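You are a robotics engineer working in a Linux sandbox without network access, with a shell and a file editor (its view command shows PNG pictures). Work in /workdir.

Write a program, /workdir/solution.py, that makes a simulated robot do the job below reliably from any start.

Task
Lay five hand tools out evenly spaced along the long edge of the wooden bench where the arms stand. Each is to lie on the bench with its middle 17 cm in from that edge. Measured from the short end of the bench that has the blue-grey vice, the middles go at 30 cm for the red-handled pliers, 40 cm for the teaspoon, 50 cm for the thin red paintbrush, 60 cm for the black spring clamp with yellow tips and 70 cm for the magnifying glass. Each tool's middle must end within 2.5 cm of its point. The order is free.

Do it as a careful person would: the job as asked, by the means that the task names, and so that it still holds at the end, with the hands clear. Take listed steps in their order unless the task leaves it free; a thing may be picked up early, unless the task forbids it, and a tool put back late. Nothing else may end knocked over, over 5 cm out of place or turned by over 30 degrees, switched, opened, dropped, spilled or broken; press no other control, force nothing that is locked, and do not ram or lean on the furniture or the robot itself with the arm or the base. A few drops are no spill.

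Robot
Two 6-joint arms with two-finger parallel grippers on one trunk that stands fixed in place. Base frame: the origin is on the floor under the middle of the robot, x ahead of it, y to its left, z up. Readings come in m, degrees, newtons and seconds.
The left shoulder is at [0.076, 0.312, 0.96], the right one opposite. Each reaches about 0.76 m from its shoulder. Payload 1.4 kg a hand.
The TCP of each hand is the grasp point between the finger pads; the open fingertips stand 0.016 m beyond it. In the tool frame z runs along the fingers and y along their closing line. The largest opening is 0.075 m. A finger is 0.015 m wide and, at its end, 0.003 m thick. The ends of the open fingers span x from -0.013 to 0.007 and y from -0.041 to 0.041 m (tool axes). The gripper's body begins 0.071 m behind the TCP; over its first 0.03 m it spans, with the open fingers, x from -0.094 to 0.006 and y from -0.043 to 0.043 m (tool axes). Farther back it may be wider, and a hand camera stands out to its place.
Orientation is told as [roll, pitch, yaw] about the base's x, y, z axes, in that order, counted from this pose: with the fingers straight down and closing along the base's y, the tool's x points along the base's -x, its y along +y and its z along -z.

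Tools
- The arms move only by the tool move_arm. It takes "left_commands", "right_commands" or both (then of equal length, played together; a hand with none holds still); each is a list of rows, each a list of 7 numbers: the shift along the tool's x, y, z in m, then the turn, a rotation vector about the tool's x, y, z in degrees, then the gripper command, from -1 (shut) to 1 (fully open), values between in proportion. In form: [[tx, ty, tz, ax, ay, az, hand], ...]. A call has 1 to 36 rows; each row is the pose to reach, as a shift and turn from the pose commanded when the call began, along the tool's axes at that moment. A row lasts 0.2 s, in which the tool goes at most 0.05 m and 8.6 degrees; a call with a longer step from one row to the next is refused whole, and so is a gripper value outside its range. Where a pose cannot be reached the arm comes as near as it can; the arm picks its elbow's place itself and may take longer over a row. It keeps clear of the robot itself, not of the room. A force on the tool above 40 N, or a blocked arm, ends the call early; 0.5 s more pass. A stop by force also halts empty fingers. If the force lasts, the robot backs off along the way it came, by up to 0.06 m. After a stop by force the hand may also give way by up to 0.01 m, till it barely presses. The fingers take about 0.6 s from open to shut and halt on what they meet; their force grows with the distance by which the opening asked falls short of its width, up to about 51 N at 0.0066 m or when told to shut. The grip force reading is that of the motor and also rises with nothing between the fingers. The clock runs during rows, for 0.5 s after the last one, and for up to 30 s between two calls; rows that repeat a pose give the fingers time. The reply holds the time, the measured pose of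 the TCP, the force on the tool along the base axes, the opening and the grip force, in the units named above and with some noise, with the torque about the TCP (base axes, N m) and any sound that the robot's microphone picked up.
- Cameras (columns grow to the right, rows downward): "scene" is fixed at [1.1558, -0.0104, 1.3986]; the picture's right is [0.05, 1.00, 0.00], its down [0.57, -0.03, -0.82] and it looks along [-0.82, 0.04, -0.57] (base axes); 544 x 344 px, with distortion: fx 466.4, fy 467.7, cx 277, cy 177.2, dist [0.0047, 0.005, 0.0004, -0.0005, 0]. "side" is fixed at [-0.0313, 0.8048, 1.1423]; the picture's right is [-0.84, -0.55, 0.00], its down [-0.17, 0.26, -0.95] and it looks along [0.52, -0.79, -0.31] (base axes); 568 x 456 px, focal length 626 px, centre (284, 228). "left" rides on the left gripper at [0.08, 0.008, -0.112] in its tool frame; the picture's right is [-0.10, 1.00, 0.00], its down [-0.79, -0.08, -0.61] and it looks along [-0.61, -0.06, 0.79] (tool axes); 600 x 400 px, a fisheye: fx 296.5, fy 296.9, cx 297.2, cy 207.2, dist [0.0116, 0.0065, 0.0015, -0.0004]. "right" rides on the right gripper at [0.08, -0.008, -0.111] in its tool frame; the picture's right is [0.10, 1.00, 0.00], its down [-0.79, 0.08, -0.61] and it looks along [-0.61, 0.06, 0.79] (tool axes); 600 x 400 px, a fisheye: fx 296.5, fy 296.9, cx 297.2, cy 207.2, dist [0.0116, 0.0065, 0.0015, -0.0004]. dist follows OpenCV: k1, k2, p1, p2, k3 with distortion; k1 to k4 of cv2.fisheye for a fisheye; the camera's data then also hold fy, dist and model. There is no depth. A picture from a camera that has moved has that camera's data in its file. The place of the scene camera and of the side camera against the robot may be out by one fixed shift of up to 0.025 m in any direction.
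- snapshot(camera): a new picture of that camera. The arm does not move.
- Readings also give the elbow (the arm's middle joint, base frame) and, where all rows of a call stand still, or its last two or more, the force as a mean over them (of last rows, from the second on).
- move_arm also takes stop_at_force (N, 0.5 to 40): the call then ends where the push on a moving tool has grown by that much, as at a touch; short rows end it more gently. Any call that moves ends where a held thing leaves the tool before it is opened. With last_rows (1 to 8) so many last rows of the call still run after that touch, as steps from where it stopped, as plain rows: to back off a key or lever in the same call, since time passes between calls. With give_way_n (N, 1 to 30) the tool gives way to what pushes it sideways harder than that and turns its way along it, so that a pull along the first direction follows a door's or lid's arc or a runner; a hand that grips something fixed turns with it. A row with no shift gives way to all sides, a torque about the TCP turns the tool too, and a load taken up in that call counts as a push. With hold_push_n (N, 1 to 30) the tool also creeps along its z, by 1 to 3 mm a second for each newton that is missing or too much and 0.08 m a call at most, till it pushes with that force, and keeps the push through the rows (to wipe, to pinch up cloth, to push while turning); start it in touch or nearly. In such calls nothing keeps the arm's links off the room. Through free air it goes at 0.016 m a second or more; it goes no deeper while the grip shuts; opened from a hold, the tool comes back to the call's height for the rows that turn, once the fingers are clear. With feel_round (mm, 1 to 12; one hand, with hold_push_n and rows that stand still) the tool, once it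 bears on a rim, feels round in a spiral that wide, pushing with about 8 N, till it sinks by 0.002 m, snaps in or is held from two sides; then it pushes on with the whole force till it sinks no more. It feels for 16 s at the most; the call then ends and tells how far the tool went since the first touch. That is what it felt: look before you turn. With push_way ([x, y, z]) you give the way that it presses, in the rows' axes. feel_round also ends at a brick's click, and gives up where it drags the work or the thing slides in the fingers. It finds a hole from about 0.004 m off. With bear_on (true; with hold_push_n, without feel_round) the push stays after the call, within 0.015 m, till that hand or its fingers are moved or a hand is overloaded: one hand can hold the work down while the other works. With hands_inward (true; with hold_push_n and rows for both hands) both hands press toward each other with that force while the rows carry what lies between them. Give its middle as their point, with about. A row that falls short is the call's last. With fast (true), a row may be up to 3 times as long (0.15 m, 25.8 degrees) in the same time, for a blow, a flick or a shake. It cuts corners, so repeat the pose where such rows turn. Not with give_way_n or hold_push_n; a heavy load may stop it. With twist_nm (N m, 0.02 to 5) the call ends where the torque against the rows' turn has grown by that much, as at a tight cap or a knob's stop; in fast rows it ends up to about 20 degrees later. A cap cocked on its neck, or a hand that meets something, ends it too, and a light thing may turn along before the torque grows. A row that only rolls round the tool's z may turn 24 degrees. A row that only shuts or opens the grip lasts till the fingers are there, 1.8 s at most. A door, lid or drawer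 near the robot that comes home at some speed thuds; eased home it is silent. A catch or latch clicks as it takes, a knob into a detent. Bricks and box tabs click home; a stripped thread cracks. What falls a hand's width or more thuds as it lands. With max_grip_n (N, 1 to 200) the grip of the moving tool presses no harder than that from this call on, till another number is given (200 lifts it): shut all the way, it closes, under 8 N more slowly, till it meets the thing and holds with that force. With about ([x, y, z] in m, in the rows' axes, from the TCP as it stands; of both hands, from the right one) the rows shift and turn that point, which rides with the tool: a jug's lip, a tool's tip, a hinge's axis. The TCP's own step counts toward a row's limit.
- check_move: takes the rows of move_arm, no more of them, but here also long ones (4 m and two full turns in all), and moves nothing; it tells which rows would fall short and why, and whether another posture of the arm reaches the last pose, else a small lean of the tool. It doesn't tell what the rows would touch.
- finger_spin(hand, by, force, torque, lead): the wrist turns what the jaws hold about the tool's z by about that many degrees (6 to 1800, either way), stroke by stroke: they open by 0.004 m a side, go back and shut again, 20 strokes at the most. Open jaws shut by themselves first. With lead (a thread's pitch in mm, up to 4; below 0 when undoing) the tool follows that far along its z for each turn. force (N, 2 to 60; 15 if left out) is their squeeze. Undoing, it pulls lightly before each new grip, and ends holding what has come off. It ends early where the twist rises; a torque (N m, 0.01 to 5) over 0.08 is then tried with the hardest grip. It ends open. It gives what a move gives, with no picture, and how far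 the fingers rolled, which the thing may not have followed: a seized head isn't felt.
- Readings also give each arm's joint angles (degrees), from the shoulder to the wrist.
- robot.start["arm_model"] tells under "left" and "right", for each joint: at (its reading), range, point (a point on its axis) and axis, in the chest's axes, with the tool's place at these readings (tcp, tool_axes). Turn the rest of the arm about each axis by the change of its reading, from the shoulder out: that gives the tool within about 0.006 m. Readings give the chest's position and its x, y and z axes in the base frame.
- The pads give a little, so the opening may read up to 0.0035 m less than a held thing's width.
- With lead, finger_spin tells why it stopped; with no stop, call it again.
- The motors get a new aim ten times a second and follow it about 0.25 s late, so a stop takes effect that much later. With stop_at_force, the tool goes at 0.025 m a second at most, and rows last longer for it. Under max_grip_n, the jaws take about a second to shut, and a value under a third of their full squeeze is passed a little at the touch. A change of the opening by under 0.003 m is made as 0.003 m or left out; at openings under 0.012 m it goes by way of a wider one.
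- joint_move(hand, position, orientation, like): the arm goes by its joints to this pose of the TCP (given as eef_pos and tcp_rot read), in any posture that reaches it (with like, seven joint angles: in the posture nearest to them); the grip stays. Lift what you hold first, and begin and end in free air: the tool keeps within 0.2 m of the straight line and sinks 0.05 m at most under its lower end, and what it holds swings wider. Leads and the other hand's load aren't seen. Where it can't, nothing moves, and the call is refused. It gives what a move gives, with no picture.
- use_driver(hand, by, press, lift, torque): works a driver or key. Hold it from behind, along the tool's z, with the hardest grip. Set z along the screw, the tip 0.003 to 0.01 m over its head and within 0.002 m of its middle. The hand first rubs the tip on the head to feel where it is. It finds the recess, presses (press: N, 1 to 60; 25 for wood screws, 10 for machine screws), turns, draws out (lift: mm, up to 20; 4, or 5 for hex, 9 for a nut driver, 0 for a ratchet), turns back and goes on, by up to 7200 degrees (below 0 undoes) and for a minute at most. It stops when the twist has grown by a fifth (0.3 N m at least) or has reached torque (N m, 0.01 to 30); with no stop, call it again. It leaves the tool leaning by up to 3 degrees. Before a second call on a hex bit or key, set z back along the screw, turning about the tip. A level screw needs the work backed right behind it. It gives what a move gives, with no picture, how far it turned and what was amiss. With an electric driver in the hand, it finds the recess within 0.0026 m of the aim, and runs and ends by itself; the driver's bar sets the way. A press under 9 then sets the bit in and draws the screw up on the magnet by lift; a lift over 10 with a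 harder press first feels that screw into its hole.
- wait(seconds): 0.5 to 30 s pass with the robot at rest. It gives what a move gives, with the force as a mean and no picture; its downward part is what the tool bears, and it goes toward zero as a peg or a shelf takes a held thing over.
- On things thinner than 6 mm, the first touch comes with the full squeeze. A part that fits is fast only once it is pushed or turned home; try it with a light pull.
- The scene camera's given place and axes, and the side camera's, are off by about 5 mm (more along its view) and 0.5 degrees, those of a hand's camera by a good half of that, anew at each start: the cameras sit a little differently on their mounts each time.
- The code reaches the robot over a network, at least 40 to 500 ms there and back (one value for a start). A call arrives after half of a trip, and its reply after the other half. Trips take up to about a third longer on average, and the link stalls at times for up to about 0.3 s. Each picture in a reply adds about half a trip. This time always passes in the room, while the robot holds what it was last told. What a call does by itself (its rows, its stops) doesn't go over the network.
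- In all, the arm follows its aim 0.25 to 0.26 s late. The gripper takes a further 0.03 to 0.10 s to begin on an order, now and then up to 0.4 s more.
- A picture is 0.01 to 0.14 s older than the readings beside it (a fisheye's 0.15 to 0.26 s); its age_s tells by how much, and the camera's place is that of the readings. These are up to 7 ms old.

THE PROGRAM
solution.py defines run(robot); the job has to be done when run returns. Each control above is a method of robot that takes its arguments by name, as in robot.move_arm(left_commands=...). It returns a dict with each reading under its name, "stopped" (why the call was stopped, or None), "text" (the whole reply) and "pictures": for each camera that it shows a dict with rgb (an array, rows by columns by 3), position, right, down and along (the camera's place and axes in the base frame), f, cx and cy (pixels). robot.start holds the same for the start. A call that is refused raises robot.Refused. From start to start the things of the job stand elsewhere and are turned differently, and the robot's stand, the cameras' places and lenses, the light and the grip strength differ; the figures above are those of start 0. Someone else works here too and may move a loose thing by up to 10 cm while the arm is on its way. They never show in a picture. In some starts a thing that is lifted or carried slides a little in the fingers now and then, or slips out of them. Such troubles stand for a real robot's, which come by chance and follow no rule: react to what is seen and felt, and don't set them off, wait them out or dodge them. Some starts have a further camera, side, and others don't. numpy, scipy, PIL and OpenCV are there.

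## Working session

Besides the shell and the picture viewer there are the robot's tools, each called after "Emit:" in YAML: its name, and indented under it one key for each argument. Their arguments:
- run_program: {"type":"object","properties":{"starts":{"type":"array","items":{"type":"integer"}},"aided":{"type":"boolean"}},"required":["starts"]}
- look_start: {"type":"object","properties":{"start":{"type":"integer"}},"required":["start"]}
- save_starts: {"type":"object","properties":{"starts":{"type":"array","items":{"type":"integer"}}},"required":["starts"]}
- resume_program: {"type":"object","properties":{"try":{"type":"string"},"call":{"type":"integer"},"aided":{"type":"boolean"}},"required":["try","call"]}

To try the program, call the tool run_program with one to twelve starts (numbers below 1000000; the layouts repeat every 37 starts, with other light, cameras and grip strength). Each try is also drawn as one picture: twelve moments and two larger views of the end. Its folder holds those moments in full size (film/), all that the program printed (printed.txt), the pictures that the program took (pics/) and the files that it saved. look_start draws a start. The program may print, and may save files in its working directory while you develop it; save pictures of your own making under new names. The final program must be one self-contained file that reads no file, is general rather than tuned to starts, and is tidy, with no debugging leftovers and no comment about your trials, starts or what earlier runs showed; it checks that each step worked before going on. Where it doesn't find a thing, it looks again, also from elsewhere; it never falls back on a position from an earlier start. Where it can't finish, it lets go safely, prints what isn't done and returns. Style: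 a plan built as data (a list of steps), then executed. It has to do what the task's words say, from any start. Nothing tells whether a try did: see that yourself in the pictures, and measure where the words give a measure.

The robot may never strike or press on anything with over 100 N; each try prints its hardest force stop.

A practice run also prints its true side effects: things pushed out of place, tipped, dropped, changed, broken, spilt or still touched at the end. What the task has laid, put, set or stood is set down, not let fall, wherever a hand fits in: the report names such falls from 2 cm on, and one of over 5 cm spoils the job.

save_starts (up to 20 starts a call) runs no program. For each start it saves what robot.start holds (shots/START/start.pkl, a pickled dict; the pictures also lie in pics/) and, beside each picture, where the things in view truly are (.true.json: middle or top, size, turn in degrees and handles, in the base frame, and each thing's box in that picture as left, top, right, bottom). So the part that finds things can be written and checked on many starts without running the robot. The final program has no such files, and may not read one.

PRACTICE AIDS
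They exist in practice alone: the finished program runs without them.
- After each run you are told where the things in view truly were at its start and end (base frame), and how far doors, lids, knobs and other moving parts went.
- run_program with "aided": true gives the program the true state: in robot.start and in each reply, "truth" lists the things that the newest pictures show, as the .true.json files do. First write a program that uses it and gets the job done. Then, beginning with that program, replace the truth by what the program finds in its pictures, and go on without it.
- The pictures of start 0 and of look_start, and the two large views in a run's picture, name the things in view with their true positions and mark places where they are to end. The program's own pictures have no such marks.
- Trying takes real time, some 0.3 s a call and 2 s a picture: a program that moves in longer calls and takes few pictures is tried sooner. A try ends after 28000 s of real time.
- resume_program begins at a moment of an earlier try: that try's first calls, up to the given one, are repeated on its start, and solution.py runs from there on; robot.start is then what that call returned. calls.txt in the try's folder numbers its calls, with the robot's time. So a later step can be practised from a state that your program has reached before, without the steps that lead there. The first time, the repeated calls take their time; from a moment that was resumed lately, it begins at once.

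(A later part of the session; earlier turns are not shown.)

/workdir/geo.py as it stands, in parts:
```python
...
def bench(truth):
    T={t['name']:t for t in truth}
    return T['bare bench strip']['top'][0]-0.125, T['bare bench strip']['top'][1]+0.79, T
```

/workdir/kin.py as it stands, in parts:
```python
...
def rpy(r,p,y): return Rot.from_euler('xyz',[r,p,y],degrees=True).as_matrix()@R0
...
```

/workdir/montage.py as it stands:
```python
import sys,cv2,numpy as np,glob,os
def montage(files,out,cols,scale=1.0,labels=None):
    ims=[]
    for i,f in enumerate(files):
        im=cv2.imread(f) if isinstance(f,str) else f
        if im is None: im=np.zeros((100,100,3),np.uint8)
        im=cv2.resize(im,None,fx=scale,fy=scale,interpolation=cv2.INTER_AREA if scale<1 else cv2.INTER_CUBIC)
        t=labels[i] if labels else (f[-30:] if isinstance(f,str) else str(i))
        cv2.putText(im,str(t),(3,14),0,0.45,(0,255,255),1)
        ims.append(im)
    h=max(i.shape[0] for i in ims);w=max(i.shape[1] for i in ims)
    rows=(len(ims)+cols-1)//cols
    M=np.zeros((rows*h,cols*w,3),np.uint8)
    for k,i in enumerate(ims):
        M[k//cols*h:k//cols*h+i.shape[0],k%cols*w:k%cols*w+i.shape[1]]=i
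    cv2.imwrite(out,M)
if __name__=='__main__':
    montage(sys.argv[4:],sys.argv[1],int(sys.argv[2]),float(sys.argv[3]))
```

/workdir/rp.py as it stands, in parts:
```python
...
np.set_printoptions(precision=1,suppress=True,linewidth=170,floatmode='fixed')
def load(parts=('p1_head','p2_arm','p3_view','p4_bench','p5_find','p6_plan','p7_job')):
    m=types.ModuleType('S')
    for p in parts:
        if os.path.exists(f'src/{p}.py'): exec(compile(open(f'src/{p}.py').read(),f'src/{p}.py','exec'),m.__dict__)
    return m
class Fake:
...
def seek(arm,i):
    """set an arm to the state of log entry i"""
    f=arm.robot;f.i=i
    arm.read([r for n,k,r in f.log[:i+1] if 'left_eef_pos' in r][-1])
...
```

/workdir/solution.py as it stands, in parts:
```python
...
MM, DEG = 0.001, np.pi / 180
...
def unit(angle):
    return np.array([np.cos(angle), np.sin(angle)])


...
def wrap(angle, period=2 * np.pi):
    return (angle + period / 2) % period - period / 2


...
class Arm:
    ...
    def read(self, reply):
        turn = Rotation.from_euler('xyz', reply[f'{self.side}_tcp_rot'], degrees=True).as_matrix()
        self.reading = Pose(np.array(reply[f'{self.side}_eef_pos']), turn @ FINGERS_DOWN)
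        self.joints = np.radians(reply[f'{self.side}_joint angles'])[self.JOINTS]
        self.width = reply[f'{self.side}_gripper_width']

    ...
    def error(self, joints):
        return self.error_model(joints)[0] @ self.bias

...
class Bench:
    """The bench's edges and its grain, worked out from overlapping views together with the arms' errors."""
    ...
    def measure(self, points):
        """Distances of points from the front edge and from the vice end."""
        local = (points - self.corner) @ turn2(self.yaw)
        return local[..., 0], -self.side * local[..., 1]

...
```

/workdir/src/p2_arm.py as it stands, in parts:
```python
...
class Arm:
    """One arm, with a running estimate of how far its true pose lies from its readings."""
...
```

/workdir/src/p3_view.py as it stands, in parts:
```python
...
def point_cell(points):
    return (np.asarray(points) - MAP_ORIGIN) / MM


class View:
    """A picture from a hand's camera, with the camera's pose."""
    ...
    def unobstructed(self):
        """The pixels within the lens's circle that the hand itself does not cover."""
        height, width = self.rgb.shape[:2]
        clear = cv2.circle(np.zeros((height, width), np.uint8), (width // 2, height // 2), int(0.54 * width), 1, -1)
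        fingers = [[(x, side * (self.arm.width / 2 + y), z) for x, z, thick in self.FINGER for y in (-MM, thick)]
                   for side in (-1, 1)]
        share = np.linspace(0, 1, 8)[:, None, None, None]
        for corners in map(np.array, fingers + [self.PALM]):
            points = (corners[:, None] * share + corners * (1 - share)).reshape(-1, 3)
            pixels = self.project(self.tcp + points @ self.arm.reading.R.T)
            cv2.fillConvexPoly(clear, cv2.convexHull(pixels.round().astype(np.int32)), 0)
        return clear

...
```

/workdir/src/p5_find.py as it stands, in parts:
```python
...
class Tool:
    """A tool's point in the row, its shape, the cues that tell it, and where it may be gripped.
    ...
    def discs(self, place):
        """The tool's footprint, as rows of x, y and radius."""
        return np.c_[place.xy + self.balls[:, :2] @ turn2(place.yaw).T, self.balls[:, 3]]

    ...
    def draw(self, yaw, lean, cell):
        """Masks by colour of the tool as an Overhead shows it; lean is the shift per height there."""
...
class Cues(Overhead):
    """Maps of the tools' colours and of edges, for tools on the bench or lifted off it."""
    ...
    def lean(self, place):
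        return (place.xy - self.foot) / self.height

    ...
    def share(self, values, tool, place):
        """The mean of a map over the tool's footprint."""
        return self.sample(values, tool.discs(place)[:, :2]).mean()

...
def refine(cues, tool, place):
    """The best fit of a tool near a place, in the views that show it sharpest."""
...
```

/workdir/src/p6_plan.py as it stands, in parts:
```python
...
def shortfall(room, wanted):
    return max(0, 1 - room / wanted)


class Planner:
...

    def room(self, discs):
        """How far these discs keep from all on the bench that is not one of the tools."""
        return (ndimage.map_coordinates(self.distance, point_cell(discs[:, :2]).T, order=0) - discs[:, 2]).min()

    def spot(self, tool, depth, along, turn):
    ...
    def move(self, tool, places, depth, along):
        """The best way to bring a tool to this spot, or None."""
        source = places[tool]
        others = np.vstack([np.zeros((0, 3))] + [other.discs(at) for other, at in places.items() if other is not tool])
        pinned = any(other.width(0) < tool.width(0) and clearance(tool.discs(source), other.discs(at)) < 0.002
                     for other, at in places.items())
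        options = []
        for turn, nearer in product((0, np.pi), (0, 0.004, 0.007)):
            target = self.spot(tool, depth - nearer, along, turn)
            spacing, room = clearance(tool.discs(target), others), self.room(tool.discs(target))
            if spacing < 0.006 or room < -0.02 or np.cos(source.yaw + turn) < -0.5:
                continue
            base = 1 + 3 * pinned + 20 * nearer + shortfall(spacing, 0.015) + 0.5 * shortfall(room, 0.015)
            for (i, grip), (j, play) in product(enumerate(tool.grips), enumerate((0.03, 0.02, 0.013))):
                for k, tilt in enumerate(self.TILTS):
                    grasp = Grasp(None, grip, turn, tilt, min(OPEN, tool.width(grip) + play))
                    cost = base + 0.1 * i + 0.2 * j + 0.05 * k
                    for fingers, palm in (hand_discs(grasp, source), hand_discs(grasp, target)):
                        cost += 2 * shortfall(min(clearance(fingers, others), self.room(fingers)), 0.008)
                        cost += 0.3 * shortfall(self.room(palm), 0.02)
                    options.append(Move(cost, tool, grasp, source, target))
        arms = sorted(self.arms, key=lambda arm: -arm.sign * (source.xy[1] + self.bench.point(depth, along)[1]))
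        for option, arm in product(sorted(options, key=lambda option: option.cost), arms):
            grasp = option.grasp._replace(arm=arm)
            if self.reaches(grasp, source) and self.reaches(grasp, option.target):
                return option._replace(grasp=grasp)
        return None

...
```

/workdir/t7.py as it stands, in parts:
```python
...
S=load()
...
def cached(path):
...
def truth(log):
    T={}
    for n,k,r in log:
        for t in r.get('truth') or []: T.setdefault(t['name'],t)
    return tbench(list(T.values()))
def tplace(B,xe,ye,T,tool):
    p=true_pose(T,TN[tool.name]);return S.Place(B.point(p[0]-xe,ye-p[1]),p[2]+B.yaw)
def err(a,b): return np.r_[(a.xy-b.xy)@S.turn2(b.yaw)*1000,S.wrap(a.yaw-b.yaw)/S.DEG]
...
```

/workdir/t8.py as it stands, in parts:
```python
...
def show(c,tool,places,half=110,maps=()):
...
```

View /workdir/v/a.png

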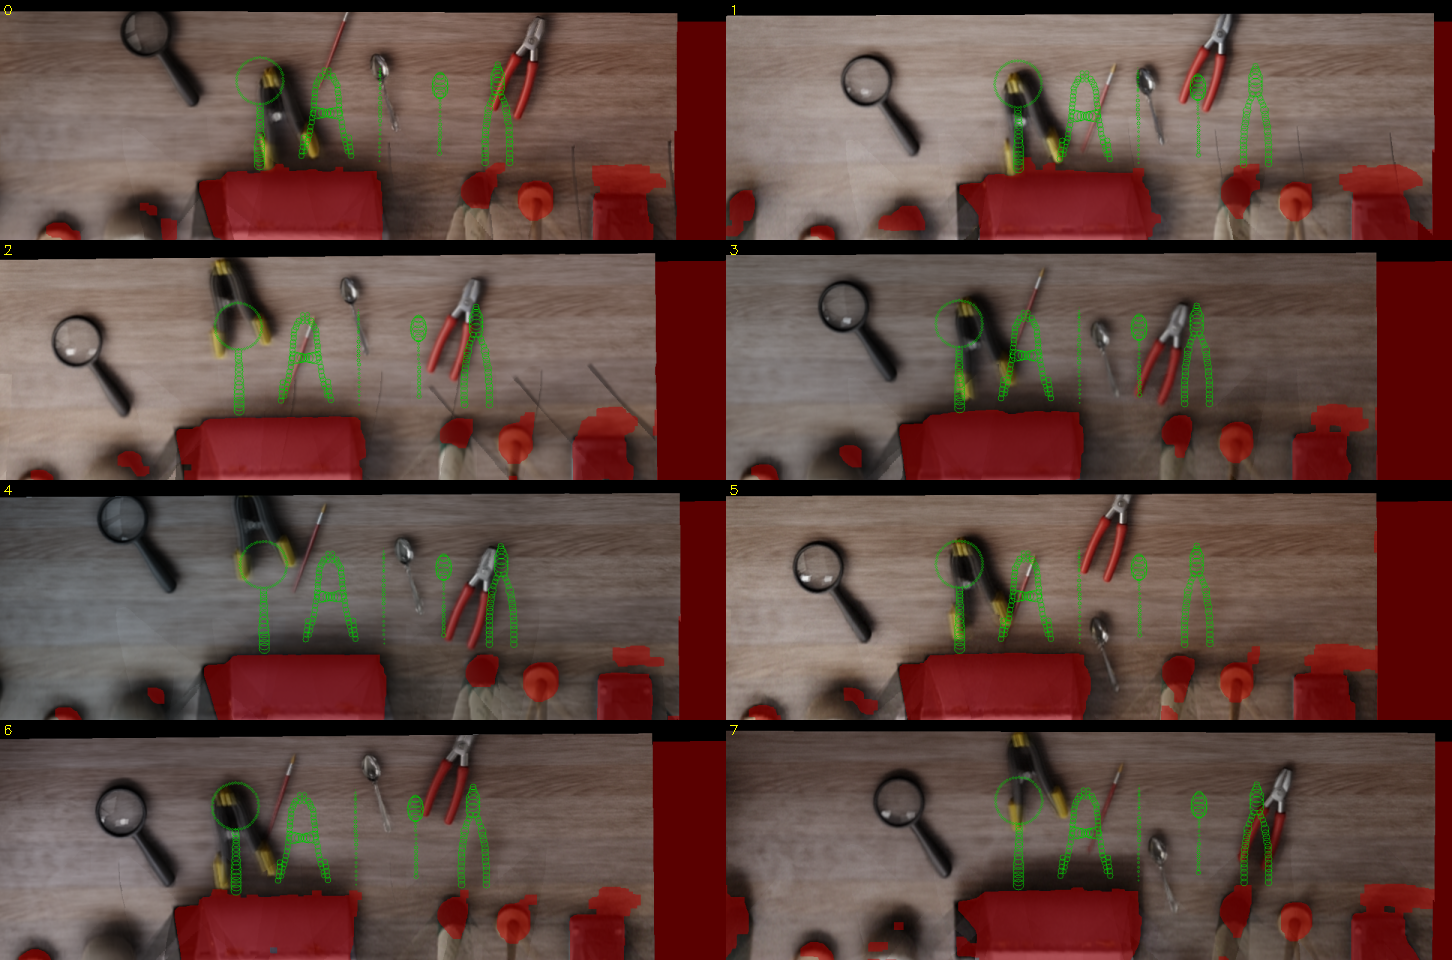

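```bash
cd /workdir && python - <<'E'
s=open('src/p3_view.py').read()
s=s.replace("for y in (-MM, thick)]","for y in (-0.002, thick)]")
open('src/p3_view.py','w').write(s)
s=open('src/p6_plan.py').read()
s=s.replace('''    def room(self, discs):
        """How far these discs keep from all on the bench that is not one of the tools."""
        return (ndimage.map_coordinates(self.distance, point_cell(discs[:, :2]).T, order=0) - discs[:, 2]).min()
''','''    def room(self, discs):
        """How far each of these discs keeps from all on the bench that is not one of the tools."""
        return ndimage.map_coordinates(self.distance, point_cell(discs[:, :2]).T, order=0) - discs[:, 2]
''').replace("if spacing < 0.006 or room < -0.02 or","if spacing < 0.006 or np.mean(room < 0) > 0.25 or").replace("0.5 * shortfall(room, 0.015)","0.5 * shortfall(room.min(), 0.015)").replace("self.room(fingers))","*self.room(fingers))").replace("self.room(palm)","self.room(palm).min()")
open('src/p6_plan.py','w').write(s)
E
cat > src/dev.py <<'E'


# ---- development recorder (not part of the final program)
import pickle as _pickle, time as _time, traceback as _tb
_run = run
_N = []; _REC = []; _JOB = []
_init = Job.__init__
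def _i(s, r): _init(s, r); _JOB.append(s)
Job.__init__ = _i
def _f(a):
    B = _JOB[0].bench
    if isinstance(a, Tool): return a.name[:6]
    if isinstance(a, Fit): return 's%.2f v%.2f %s' % (a.score, a.seen, _f(a.place))
    if isinstance(a, Place): return '(%.1f %.1f %.1f)' % (*np.array(B.measure(a.xy)) * 1000, wrap(a.yaw - B.yaw) / DEG)
    if isinstance(a, list) and a and isinstance(a[0], Step):
        return ' | '.join('%s %s a%.0f t%.0f o%.0f ->%s c%.1f' % (m.tool.name[:4], m.grasp.arm.side[0], m.grasp.along * 1000, m.grasp.tilt / DEG, m.grasp.opening * 1000, _f(m.target), m.cost) for m in [x.move for x in a if x.action == 'grip'])
    if isinstance(a, (np.ndarray, float)): return np.array2string(np.asarray(a), precision=1, suppress_small=True)
    return str(a)
def note(*a):
    r = _REC[0]; line = '%3d ' % (len(r.log) - 1) + ' '.join(map(_f, a))
    if a[0] == 'sight' and 'truth' in r.start:
        nm = {'paintbrush': 'flux brush'}.get(a[1].name, a[1].name)
        t = [t for t in r.log[-1][2]['truth'] if t['name'] == nm]
        st = [t for _, _, q in r.log for t in q.get('truth') or [] if t['name'] == 'bare bench strip']
        if t and st:
            t = t[0]; y = np.radians(t['yaw'] + 180); c = np.array(t['centre'][:2]) - {'pliers': 0.0078, 'spring clamp': -0.0212}.get(nm, 0) * unit(y + np.pi / 2)
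            line += ' true (%.1f %.1f %.1f) z%.1f tilt %s' % ((c[0] - st[0]['top'][0] + .125) * 1000, (st[0]['top'][1] + .79 - c[1]) * 1000, wrap(y) / DEG, (t['centre'][2] - .75) * 1000, t.get('tilt'))
    _N.append(line)
_look = Bench.look
_V = {}
def _l(s, arm):
    e0 = arm.error(arm.joints); v = _look(s, arm); _V[len(_REC[0].log) - 1] = (v.C, v.R, (arm.error(arm.joints) - e0) * [1e3, 1e3, 1e3, 57.3, 57.3, 57.3]); return v
Bench.look = _l
class _Rec:
    def __init__(s, robot):
        s._r, s.start, s.Refused, s.log = robot, robot.start, robot.Refused, [('start', None, robot.start)]
    def __getattr__(s, name):
        def call(**kw):
            r = getattr(s._r, name)(**kw)
            s.log.append((name, kw, r))
            return r
        return call
_print = print
def print(*a):
    note('PRINT', *a)
    if not str(a[0]).startswith('The '): _print(len(_REC[0].log) - 1, *a)
def run(robot):
    rec = _Rec(robot); _REC[:] = [rec]; _JOB.clear(); _N.clear(); _V.clear(); t0 = _time.process_time()
    try:
        _run(rec)
    except BaseException:
        print(_tb.format_exc()[-900:])
    finally:
        _print('cpu %.0f s' % (_time.process_time() - t0))
        _pickle.dump(rec.log, open('log.pkl', 'wb'))
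        _pickle.dump((_JOB[0].bench.__dict__ if _JOB[0].bench else None, _V), open('state.pkl', 'wb'))
        open('notes.txt', 'w').write('\n'.join(_N) + '\n')
E
cat > build.py <<'E'
import sys,re
s=''.join(open(f'src/{p}.py').read() for p in ('p1_head','p2_arm','p3_view','p4_bench','p5_find','p6_plan','p7_job'))
if sys.argv[1:]==['final']: s=re.sub(r'(?m)^ *note\(.*\n','',s)
else: s+=open('src/dev.py').read()
open('solution.py','w').write(s);compile(s,'solution.py','exec');print(len(s.splitlines()),'lines')
E
python build.py
```

```text
1062 lines
```

Emit:
run_program:
  starts: [0]
  aided: true

```text
start 0: the program ran to its end; ended at 943 s after 597 calls; force stops 0; side effects: none; picture: runs/005_start0/film.png
truly, at the start (base frame, m): pliers middle [0.473, 0.333, 0.758], turned 160.0 degrees; bare bench strip top [0.505, -0.2, 0.75], turned 90.0 degrees; teaspoon middle [0.517, 0.098, 0.757], turned -165.0 degrees; flux brush middle [0.438, 0.013, 0.753], turned 160.0 degrees; spring clamp middle [0.555, -0.098, 0.763], turned -165.0 degrees; magnifying glass middle [0.458, -0.273, 0.759], turned -145.0 degrees; lilac case lid middle [0.722, -0.047, 0.822], turned to -0.0 degrees (shut 0.0, open 105.0); lilac case middle [0.722, -0.047, 0.784], turned 90.0 degrees; steel heat shield middle [0.739, -0.195, 0.785], turned 90.0 degrees
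truly, at the end (base frame, m): pliers middle [0.548, 0.287, 0.758], turned -180.0 degrees; bare bench strip top [0.505, -0.2, 0.75], turned 90.0 degrees; teaspoon middle [0.552, 0.186, 0.757], turned -168.0 degrees; flux brush middle [0.542, 0.085, 0.753], turned 179.0 degrees; spring clamp middle [0.548, -0.022, 0.763], turned -174.0 degrees; magnifying glass middle [0.53, -0.116, 0.759], turned -153.0 degrees; lilac case lid middle [0.722, -0.047, 0.822], turned to -0.0 degrees (shut 0.0, open 105.0); steel heat shield middle [0.739, -0.195, 0.785], turned 90.0 degrees; lilac case middle [0.722, -0.047, 0.784], turned 90.0 degrees; quench bowl middle [0.755, -0.325, 0.773], turned 90.0 degrees; third hand swivel middle [0.84, -0.221, 0.818], turned to 0.0 degrees (shut -80.0, open 80.0); third hand arm middle [0.86, -0.251, 0.818], turned to 0.0 degrees (shut -25.0, open 50.0); butane can middle [0.68, 0.25, 0.833], turned 90.0 degrees; butane blowtorch middle [0.865, 0.109, 0.821], turned 90.0 degrees; flux dish middle [0.77, -0.45, 0.76], turned 90.0 degrees; torch gas knob middle [0.865, 0.15, 0.875], turned to 0.0 degrees (shut 0.0, open 120.0)
truly, parts that move: lilac case lid turns from 0 (shut) to 105 (open) degrees: -0 at the start, -0 to -0 on the way, -0 at the end; vice jaw slides from 0 (shut) to 38 (open) mm: 0 at the start, 0 to 0 on the way, 0 at the end; torch igniter button slides from 0 (shut) to 5 (open) mm: -0 at the start, -0 to -0 on the way, -0 at the end; torch gas knob turns from 0 (shut) to 120 (open) degrees: 0 at the start, 0 to 0 on the way, 0 at the end; third hand swivel turns from -80 (shut) to 80 (open) degrees: 0 at the start, 0 to 0 on the way, 0 at the end; third hand arm turns from -25 (shut) to 50 (open) degrees: 0 at the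 start, 0 to 0 on the way, 0 at the end; third hand jaw turns from 0 (shut) to 10 (open) degrees: -0 at the start, -0 to -0 on the way, -0 at the end; vice crank turns from 0 (shut) to 3420 (open) degrees: 0 at the start, 0 to 0 on the way, 0 at the end
37 Looking again: the left hand does not meet the bench where it should.
68 Looking again: the left hand does not meet the bench where it should.
100 Looking again: the left hand does not meet the bench where it should.
132 Looking again: the left hand does not meet the bench where it should.
166 Looking again: the left hand does not meet the bench where it should.
197 Looking again: the left hand does not meet the bench where it should.
243 Looking again: the left hand does not meet the bench where it should.
313 Looking again: the right hand does not meet the bench where it should.
352 Looking again: the right arm was stopped: stopped in row 4 (right hand): the held thing left the tool; the commanded pose is now the measured one.
387 Looking again: the right hand does not meet the bench where it should.
417 Looking again: the right hand does not meet the bench where it should.
482 Looking again: the right hand does not meet the bench where it should.
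540 Looking again: the spring clamp is not where it was.
597 Looking again: the magnifying glass is not where it was.
cpu 145 s
```

```bash
cd /workdir && grep -v survey runs/005_start0/notes.txt | cut -c1-150 | grep -v ' plan ' | head -120 | awk 'NR<8 || NR>24'; cat > lg.py <<'E'
import pickle,sys,numpy as np
from kin import rpy
np.set_printoptions(precision=1,suppress=True,linewidth=170,floatmode='fixed')
log=pickle.load(open(sys.argv[1]+'/log.pkl','rb'));last=log[0][2]
for i,(n,k,r) in enumerate(log):
    if int(sys.argv[2])<=i<=int(sys.argv[3]):
        if n=='move_arm':
            key=[a for a in k if 'commands' in a][0];s=key[:-9];row=np.array(k[key][-1]);R=rpy(*last[s+'_tcp_rot'])
            print(i,s[0],len(k[key]),'cmd',R@row[:3]*1000,'got',(np.array(r[s+'_eef_pos'])-last[s+'_eef_pos'])*1000,'at',np.array(r[s+'_eef_pos'])*1000,np.array(r[s+'_tcp_rot']),'F',np.array(r[s+'_force']),'w%.1f'%(r[s+'_gripper_width']*1000),(r['stopped'] or '')[:60])
        else: print(i,n)
    if 'left_eef_pos' in r: last=r
E
python lg.py runs/005_start0 24 39
```

```text
 28 sight teaspo s0.63 v1.00 (139.1 490.0 15.5) (138.2 490.5 14.8) true (137.0 492.0 15.0) z7.0 tilt 0
 31 sight teaspo s0.61 v1.00 (140.0 489.7 15.5) (139.1 490.0 15.5) true (137.0 492.0 15.0) z7.0 tilt 0
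 37 touch True [-0.2 -0.2 13.3]
 37 PRINT Looking again: the left hand does not meet the bench where it should.
 61 sight teaspo s0.63 v1.00 (140.6 489.8 15.3) (137.7 490.6 15.3) true (137.0 492.0 15.0) z7.0 tilt 0
 63 sight teaspo s0.63 v1.00 (139.1 489.7 15.3) (140.6 489.8 15.3) true (137.0 492.0 15.0) z7.0 tilt 0
 68 touch True [-0.5  0.3 14.5]
221 sight teaspo s0.63 v1.00 (138.6 490.1 15.5) (138.2 490.5 14.8) true (137.0 492.0 15.0) z7.0 tilt 0
223 sight teaspo s0.63 v1.00 (140.0 489.7 15.5) (138.6 490.1 15.5) true (137.0 492.0 15.0) z7.0 tilt 0
232 touch True [ 0.6  0.6 -1.8]
233 width 5.8 5.8
235 width 5.8 5.8
237 width 5.8 5.8
238 sight teaspo s0.49 v0.63 (121.9 416.1 -12.7) (128.6 403.3 0.5) true (124.0 410.0 -2.0) z50.0 tilt 9
240 width 5.8 5.8
243 touch True [ 0.7  0.5 13.4]
243 PRINT Looking again: the left hand does not meet the bench where it should.
271 sight paintb s0.53 v0.85 (61.9 576.9 -19.7) (58.3 575.6 -20.0) true (58.0 577.0 -20.0) z3.0 tilt 1
273 sight paintb s0.56 v0.85 (61.9 576.9 -19.7) (61.9 576.9 -19.7) true (58.0 577.0 -20.0) z3.0 tilt 1
282 touch True [ 0.1  0.8 -1.5]
283 width 5. 6.8
285 width 5. 6.8
287 width 5. 6.8
288 sight paintb s0.35 v0.41 (134.1 505.8 0.2) (130.6 500.8 0.2) true (126.0 507.0 0.0) z47.0 tilt 1
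289 width 5. 6.8
297 touch True [-0.2  0.1 -0.5]
297 width 5. 6.8
302 sight paintb s0.71 v1.00 (167.0 504.5 -0.5) (170.0 500.0 0.0) true (162.0 505.0 -1.0) z3.0 tilt 9
305 sight spring s0.36 v1.00 (159.3 667.1 14.6) (171.2 668.0 13.6) true (169.5 667.5 15.0) z13.0 tilt 1
307 sight spring s0.40 v1.00 (159.1 666.6 14.6) (159.3 667.1 14.6) true (169.5 667.5 15.0) z13.0 tilt 1
313 touch True [-0.6 -0.9 14.5]
313 PRINT Looking again: the right hand does not meet the bench where it should.
338 sight spring s0.37 v1.00 (168.2 664.7 16.3) (170.2 664.7 16.3) true (169.5 667.5 15.0) z13.0 tilt 1
340 sight spring s0.42 v1.00 (168.4 663.6 16.3) (168.2 664.7 16.3) true (169.5 667.5 15.0) z13.0 tilt 1
349 touch True [ 0.2 -0.8 -2.9]
350 width 58. 54.7
352 PRINT Looking again: the right arm was stopped: stopped in row 4 (right hand): the held thing left the tool; the commanded pose is now the measure
379 sight spring s0.38 v1.00 (163.4 664.7 18.2) (169.9 663.4 19.4) true (168.4 665.8 18.0) z13.0 tilt 1
381 sight spring s0.41 v1.00 (159.9 665.0 17.8) (163.4 664.7 18.2) true (168.4 665.8 18.0) z13.0 tilt 1
387 touch True [ 0.4 -0.9 15.4]
387 PRINT Looking again: the right hand does not meet the bench where it should.
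412 sight spring s0.37 v1.00 (168.1 663.4 18.7) (169.4 666.5 16.3) true (168.4 665.8 18.0) z13.0 tilt 1
414 sight spring s0.41 v0.98 (159.6 665.3 17.1) (168.1 663.4 18.7) true (168.4 665.8 18.0) z13.0 tilt 1
417 touch True [-0.3  1.  13.7]
417 PRINT Looking again: the right hand does not meet the bench where it should.
441 sight pliers s0.67 v1.00 (89.5 262.9 -20.2) (89.1 262.5 -20.4) true (90.3 264.3 -20.0) z8.0 tilt 1
444 sight pliers s0.73 v0.89 (89.5 262.9 -20.2) (89.5 262.9 -20.2) true (90.3 264.3 -20.0) z8.0 tilt 1
454 touch True [ 1.2 -0.3 -1.9]
455 width 50.4 47.
457 width 50.4 47.
459 width 50.4 47.
460 sight pliers s0.65 v0.85 (131.1 307.4 -0.1) (131.1 303.7 0.1) true (128.0 308.8 0.0) z53.0 tilt 1
461 width 50.4 47.
470 touch True [0.2 0.3 0.3]
470 width 50.4 47.
475 sight pliers s0.73 v0.97 (167.5 309.8 0.2) (170.0 304.0 0.0) true (168.0 310.8 0.0) z8.0 tilt 1
478 sight spring s0.37 v1.00 (166.0 663.6 18.7) (169.4 663.1 18.7) true (168.4 665.8 18.0) z13.0 tilt 1
480 sight spring s0.41 v1.00 (169.0 661.5 19.1) (166.0 663.6 18.7) true (168.4 665.8 18.0) z13.0 tilt 1
482 touch True [ 2.9  0.4 17.7]
482 PRINT Looking again: the right hand does not meet the bench where it should.
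507 sight spring s0.38 v1.00 (163.0 665.0 18.5) (170.0 663.5 19.6) true (168.4 665.8 18.0) z13.0 tilt 1
509 sight spring s0.41 v1.00 (165.8 663.6 18.5) (163.0 665.0 18.5) true (168.4 665.8 18.0) z13.0 tilt 1
519 touch True [ 4.3  2.  -2.8]
520 width 57.2 54.7
522 width 57.2 54.7
525 width 57.2 54.7
526 sight spring s0.28 v0.66 (133.3 585.7 -6.2) (130.7 588.9 -0.3) true (125.5 590.9 4.0) z58.0 tilt 2
527 width 57.2 54.7
535 touch True [0.2 0.2 1. ]
535 width 57.2 54.7
540 sight spring s0.37 v1.00 (155.5 588.8 5.7) (170.0 589.0 0.0) true (165.8 590.9 6.0) z13.0 tilt 1
540 PRINT Looking again: the spring clamp is not where it was.
563 sight magnif s0.58 v0.80 (79.0 858.8 34.5) (78.2 859.3 34.5) true (78.0 863.0 35.0) z9.0 tilt 0
566 sight magnif s0.55 v0.73 (79.3 858.3 34.8) (79.0 858.8 34.5) true (78.0 863.0 35.0) z9.0 tilt 0
576 touch True [-0.9  1.1 -3.2]
577 width 17.6 14.
579 width 17.6 14.
581 width 17.6 14.
582 sight magnif s0.31 v0.85 (129.7 729.7 -25.7) (129.7 701.4 0.0) true (128.0 706.0 1.0) z52.0 tilt 0
583 width 17.6 14.
592 touch True [0.8 0.1 0.3]
592 width 17.6 14.
597 sight magnif s0.49 v0.77 (153.4 704.1 25.3) (163.0 700.0 0.0) true (150.0 706.0 27.0) z9.0 tilt 0
597 PRINT Looking again: the magnifying glass is not where it was.
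597 PRINT The pliers lies 6 mm from its point.
597 PRINT The spring clamp lies 4 mm from its point.
597 PRINT The magnifying glass lies 7 mm from its point.
597 PRINT The paintbrush lies 7 mm from its point.
597 PRINT The teaspoon lies 3 mm from its point.
24 r 5 cmd [  -0.9 -148.7   -1.0] got [  -0.7 -147.8    0.6] at [ 405.2 -469.1  981.6] [ -0.3 -12.7   0.1] F [ 2.0 -0.3  1.4] w74.9 
25 snapshot
26 r 6 cmd [-135.2   89.1   -1.6] got [-134.3   88.0    0.0] at [ 270.9 -381.1  981.6] [ 0.8 -5.3  0.5] F [ 2.3 -1.9  1.8] w74.9 
27 l 11 cmd [ 213.3 -293.6 -142.9] got [ 210.0 -292.0 -141.3] at [484.3  90.6 837.2] [ -0.2 -25.5  15.6] F [-7.3  5.6  0.1] w36.0 
28 snapshot
29 l 4 cmd [ 42.6   7.7 -36.7] got [ 38.6   7.8 -37.2] at [522.9  98.4 800.0] [  0.6 -25.9  16.2] F [-4.9  2.6  0.0] w36.0 
30 l 2 cmd [ 4.0 -0.1  0.5] got [ 6.4 -0.9  1.0] at [529.3  97.5 801.0] [ -0.2 -26.4  16.7] F [-4.6  1.5  0.7] w36.0 
31 snapshot
32 l 3 cmd [ -1.0   2.0 -19.4] got [  2.2   2.3 -15.0] at [531.5  99.8 786.0] [ -0.6 -26.6  16.7] F [ 1.7 -0.6  1.1] w36.0 
33 l 2 cmd [-3.2 -0.3 -4.4] got [-3.6  0.6 -7.1] at [527.9 100.4 778.9] [  0.2 -25.9  15.9] F [-2.3  1.5  1.2] w36.0 
34 l 2 cmd [ 0.3 -0.7  2.2] got [-0.1  0.0  0.0] at [527.8 100.4 778.9] [  0.3 -25.8  16.0] F [-2.3  2.1  1.2] w36.0 
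35 l 2 cmd [ 0.4 -0.7  2.2] got [ 0.3 -0.8  0.0] at [528.1  99.6 778.9] [  0.2 -26.0  15.9] F [-1.0  0.3 -0.2] w36.0 
36 l 2 cmd [ 0.2 -0.1  2.2] got [ 0.0 -0.4  0.1] at [528.1  99.2 779.0] [  0.0 -26.0  16.3] F [ 1.0 -0.1 -0.6] w36.0 
37 l 1 cmd [ 0.0 -0.0 -3.0] got [ 0.0  0.1 -0.1] at [528.1  99.3 778.9] [  0.0 -26.0  16.3] F [0.0 0.4 0.5] w36.0 
38 l 5 cmd [-0.0  0.0 49.2] got [-2.8  1.1 37.9] at [525.3 100.4 816.8] [  0.9 -25.1  15.8] F [-1.1  1.2 -2.7] w36.0 
39 l 12 cmd [-256.3  276.0  162.4] got [-258.4  274.8  159.8] at [266.9 375.2 976.6] [-1.7 -3.4  1.9] F [-0.2 -0.5 -2.3] w36.0 
```

```bash
cd /workdir && python lg.py runs/005_start0 225 233;  python lg.py runs/005_start0 343 354; python lg.py runs/005_start0 587 593; ls runs/005_start0/pics/*.png | wc -l; cat > pm.py <<'E'
import pickle,sys,cv2,numpy as np
from montage import montage
log=pickle.load(open(sys.argv[1]+'/log.pkl','rb'));I=list(map(int,sys.argv[4:]))
ims=[(255*(list(log[i][2]['pictures'].values())[0]['rgb'][...,::-1]/255)**0.65).astype(np.uint8) for i in I]
montage(ims,'v/a.png',int(sys.argv[2]),float(sys.argv[3]),I)
E
python pm.py runs/005_start0 3 0.8 238 288 305 307 460 526 540 582 597
```

```text
225 l 2 cmd [-3.9  1.0 -4.2] got [-1.9  0.9 -4.6] at [530.5  99.4 781.3] [ -0.2 -26.5  16.4] F [-0.3 -0.4  0.5] w36.0 
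226 l 1 cmd [-0.0 -0.0 -3.0] got [-1.0  0.6 -3.3] at [529.5 100.0 778.0] [  0.0 -26.3  16.3] F [ 0.4 -0.6  1.9] w36.0 
227 l 1 cmd [ 0.0  0.0 -3.0] got [ 0.1 -0.2 -3.2] at [529.6  99.8 774.8] [  0.1 -26.3  16.3] F [0.3 0.1 2.2] w36.0 
228 l 1 cmd [-0.0 -0.0 -3.0] got [ 0.2 -0.2 -1.7] at [529.8  99.6 773.1] [  0.0 -26.4  16.3] F [ 1.7 -0.7  3.0] w36.0 
229 l 1 cmd [ 0.0 -0.0 -3.0] got [ 0.1  0.6 -3.0] at [529.9 100.2 770.1] [ -0.1 -26.4  16.3] F [ 4.1 -2.8  0.6] w36.0 
230 l 1 cmd [ 0.0  0.0 -3.0] got [-1.2  0.2 -4.6] at [528.7 100.4 765.5] [  0.2 -26.1  16.2] F [-1.3  1.4  1.6] w36.0 
231 l 1 cmd [-0.0 -0.0 -3.0] got [ 0.5 -0.2 -1.5] at [529.2 100.2 764.0] [  0.2 -26.2  16.2] F [-1.3 -0.2  2.9] w36.0 
232 l 1 cmd [-0.0 -0.0 -3.0] got [ 0.0 -0.1 -0.1] at [529.2 100.1 763.9] [  0.1 -26.2  16.2] F [-0.6  0.4  4.4] w36.0 
233 l 4 cmd [0.0 0.0 0.0] got [ 1.5 -0.1  0.0] at [530.7 100.0 763.9] [  0.1 -26.4  16.0] F [-5.1  2.3  3.6] w5.8 
343 r 1 cmd [-0.0  0.0 -3.0] got [-0.1 -0.2 -2.9] at [538.7 -77.9 783.8] [  1.8 -29.0  13.3] F [-2.1 -0.6  0.7] w74.9 
344 r 1 cmd [-0.0 -0.0 -3.0] got [ 0.6  0.0 -2.5] at [539.3 -77.9 781.3] [  1.8 -29.1  13.3] F [-0.6  0.1  2.8] w74.9 
345 r 1 cmd [-0.0 -0.0 -3.0] got [ 0.1  0.0 -3.2] at [539.4 -77.9 778.1] [  1.8 -29.0  13.3] F [-2.1 -0.2  1.8] w74.9 
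346 r 1 cmd [-0.0 -0.0 -3.0] got [-0.2  0.5 -3.4] at [539.2 -77.4 774.7] [  1.9 -29.1  13.3] F [-5.1 -2.2  2.6] w74.9 
347 r 1 cmd [-0.0  0.0 -3.0] got [ 0.4 -0.4 -2.6] at [539.6 -77.8 772.1] [  1.9 -29.2  13.3] F [ 0.0 -0.4  2.3] w74.9 
348 r 1 cmd [-0.0 -0.0 -3.0] got [-0.3  0.3 -2.5] at [539.3 -77.5 769.6] [  1.8 -29.1  13.3] F [-0.6  0.7  2.1] w74.9 
349 r 1 cmd [-0.0 -0.0 -3.0] got [ 0.0 -0.1 -0.5] at [539.3 -77.6 769.1] [  1.9 -29.0  13.3] F [-0.4  1.2  3.3] w74.9 
350 r 4 cmd [0.0 0.0 0.0] got [ 0.9 -0.1 -0.1] at [540.2 -77.7 769.0] [  2.1 -29.3  13.2] F [-1.7 -1.0  3.9] w58.0 
351 r 5 cmd [-1.4  0.8 45.2] got [-10.4  -4.6  20.0] at [529.8 -82.3 789.0] [  1.3 -26.2  13.6] F [-1.0 -0.5 -3.7] w57.6 
352 r 4 cmd [ 9.0  5.4 25.2] got [12.2  7.0 30.8] at [542.0 -75.3 819.8] [  2.4 -29.9  12.9] F [1.2 1.1 0.6] w0.0 stopped in row 4 (right hand): the held thing left the tool;
353 r 4 cmd [0.0 0.0 0.0] got [-0.2 -0.1  0.0] at [541.8 -75.4 819.8] [  2.3 -29.8  13.0] F [-2.4 -1.4 -0.6] w74.9 
354 r 5 cmd [-0.2 -0.1 40.1] got [-1.8 -1.4 31.2] at [540.0 -76.8 851.0] [  2.1 -28.9  13.0] F [ 5.9  2.4 -1.9] w74.9 
587 r 1 cmd [ 0.0  0.0 -3.0] got [ 0.1 -0.1 -3.1] at [ 536.2 -110.8  777.7] [  1.5 -28.7  23.0] F [-1.2  1.1  0.9] w17.6 
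588 r 1 cmd [ 0.0  0.0 -3.0] got [ 0.9  0.3 -1.8] at [ 537.1 -110.5  775.9] [  1.5 -28.9  23.0] F [ 0.1 -0.2  1.3] w17.6 
589 r 1 cmd [-0.0  0.0 -3.0] got [-0.5 -0.2 -3.8] at [ 536.6 -110.7  772.1] [  1.5 -28.7  23.0] F [ 0.5 -0.1  0.7] w17.6 
590 r 1 cmd [ 0.0  0.0 -3.0] got [ 0.7  0.8 -1.9] at [ 537.3 -109.9  770.2] [  1.5 -28.8  23.0] F [-1.0  0.1  0.2] w17.6 
591 r 1 cmd [ 0.0 -0.0 -3.0] got [ 0.0 -0.3 -1.1] at [ 537.3 -110.2  769.1] [  1.5 -28.8  23.0] F [-2.0 -0.4  1.3] w17.6 
592 r 1 cmd [ 0.0 -0.0 -3.0] got [ 0.7  0.8 -0.5] at [ 538.0 -109.4  768.6] [  1.5 -29.0  23.0] F [-2.3 -1.6  4.0] w17.6 
593 r 4 cmd [0.0 0.0 0.0] got [2.2 0.5 0.5] at [ 540.2 -108.9  769.1] [  1.4 -29.6  23.0] F [-1.0 -0.6  2.4] w43.6 
159
```

View /workdir/v/a.png

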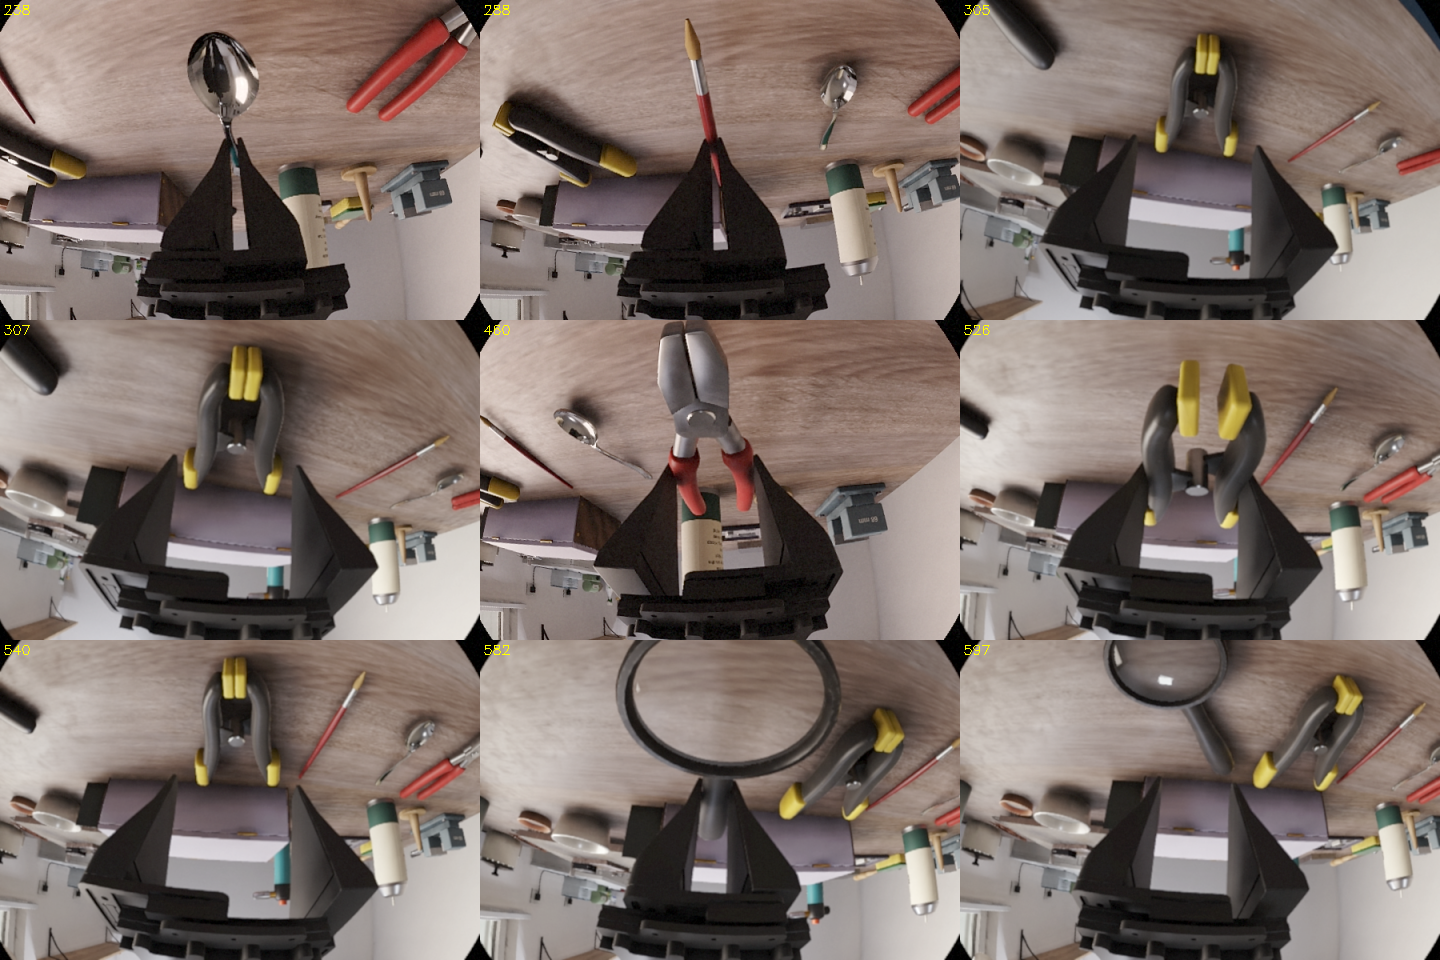

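```bash
cd /workdir && cat > st.py <<'E'
from t8 import *
class Run:
    def __init__(s,path):
        s.log=pickle.load(open(path+'/log.pkl','rb'));d,s.V=pickle.load(open(path+'/state.pkl','rb'))
        s.B=S.Bench.__new__(S.Bench);s.B.__dict__=d;f=Fake(s.log);s.arms={k:S.Arm(f,k) for k in('left','right')}
        s.xe,s.ye,_=truth(s.log)
    def view(s,i):
        a=s.arms[s.log[i][1]['camera']];seek(a,i);v=S.View(a)
        if i in s.V: v.C,v.R=s.V[i][:2]
        return v
    def true(s,i,tool):
        T={t['name']:t for t in s.log[i][2]['truth']}
        return tplace(s.B,s.xe,s.ye,T,tool)
E
cat > t11.py <<'E'
from st import *
r=Run('runs/005_start0');t=S.TOOLS[1];ims=[]
for i in (297+0,305,307,540):
    if i not in r.V: i=max((k for k in r.V if k<270 and r.log[k][1]['camera']=='right'),key=lambda k:k-1000*abs(r.V[k][0][1]+0.08))
    c=S.Cues(r.view(i),r.B);tp=r.true(i,t);f=S.refine([c],t,tp);print(i,f.score,err(f.place,tp))
    ims.append([cv2.resize(x,None,fx=1.1,fy=1.1) for x in show(c,t,[tp],maps=('yellow',))])
montage([a[k] for k in range(3) for a in ims],'v/a.png',4)
E
python t11.py
```

```text
264 0.41070873 [ 3.0 -1.0 -1.0]
305 0.37067202 [-0.0  2.7  1.2]
307 0.39955148 [-8.0  3.0  0.0]
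540 0.35991552 [-0.0  3.2  0.7]
```

View /workdir/v/a.png

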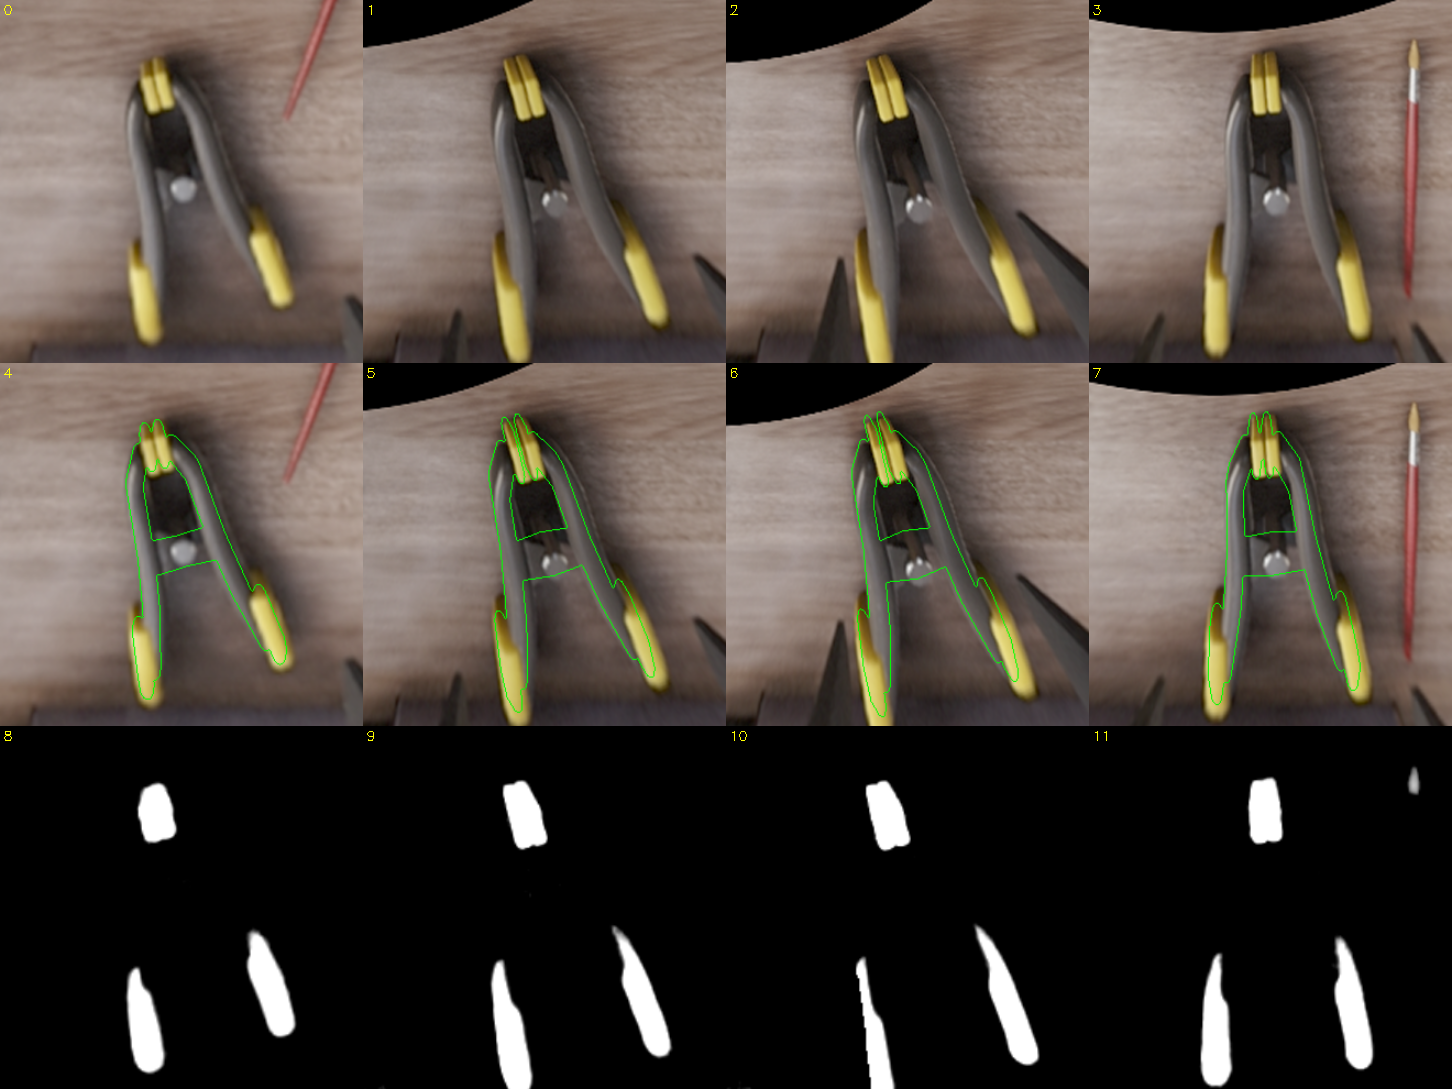

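```bash
cd /workdir && cat > t12.py <<'E'
from st import *
from scipy.optimize import minimize
r=Run('runs/005_start0');t=S.TOOLS[1];D=[]
def add(c,tp):
    if c.share(c.seen,t,tp)<0.9 or np.linalg.norm(c.lean(tp))>1.6: return
    ce=S.point_cell(tp.xy)-c.low-115;M=np.float32([[1,0,-ce[1]],[0,1,-ce[0]]])
    D.append((tp.yaw,c.lean(tp),cv2.warpAffine(c.maps['yellow'],M,(231,231)),cv2.warpAffine(np.float32(c.seen),M,(231,231))))
for i in (305,307,338,340,379,381,412,414,478,540):
    c=S.Cues(r.view(i),r.B);tp=r.true(i,t);add(c,S.Place(tp.xy+[0.001,0.003],tp.yaw))
for s,dy in((9,0.001),(14,0.001),(16,-0.001),(4,-0.0015)):
    log,arms,V,B=cached(f'runs/004_start{s}');xe,ye,T=truth(log);tp=tplace(B,xe,ye,T,t)
    for v in V: add(S.Cues(v,B),S.Place(tp.xy+[0,dy],tp.yaw))
print(len(D))
black=[(c,(ch*1000).tolist()) for c,ch in t.parts[:4:2]]
def mk(x): return S.Tool('c',0,black+[('yellow',[(x[0],4,12,x[2],x[3]),(x[1],4,12,x[2],x[3])]),('yellow',[(x[4],x[5],12,x[8],x[9]),(x[6],x[7],12,x[10],x[11])])],{},0,[0])
def cost(x):
    u=mk(x);return sum((np.abs(u.draw(y,l,0.001)['yellow']-m)*s).sum()/m.sum() for y,l,m,s in D)/len(D)
x=np.array([-72,-60,4,12,41,37.5,71,41.5,5,13,5,13.]);b=cost(x);print(b)
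for step in(2,2,1,1,0.5):
    for k in range(len(x)):
        for d in(step,-step):
            while True:
                y=x.copy();y[k]+=d;c=cost(y)
                if c<b-1e-4: x,b=y,c
                else: break
    print(b,x,flush=True)
E
python t12.py
```

```text
33
0.53311694
0.4357271 [-72.0 -58.0   6.0  10.0  33.0  39.5  75.0  41.5   5.0  11.0   7.0  11.0]
0.42970303 [-70.0 -60.0   6.0  12.0  33.0  39.5  75.0  41.5   5.0  11.0   7.0  11.0]
0.42482176 [-70.0 -60.0   6.0  12.0  34.0  39.5  74.0  41.5   5.0  11.0   8.0  11.0]
0.42162532 [-70.0 -60.0   6.0  12.0  34.0  39.5  73.0  41.5   5.0  10.0   8.0  12.0]
0.42010146 [-70.0 -60.0   6.0  12.0  34.0  39.0  72.5  41.5   5.5   9.5   8.0  12.5]
```

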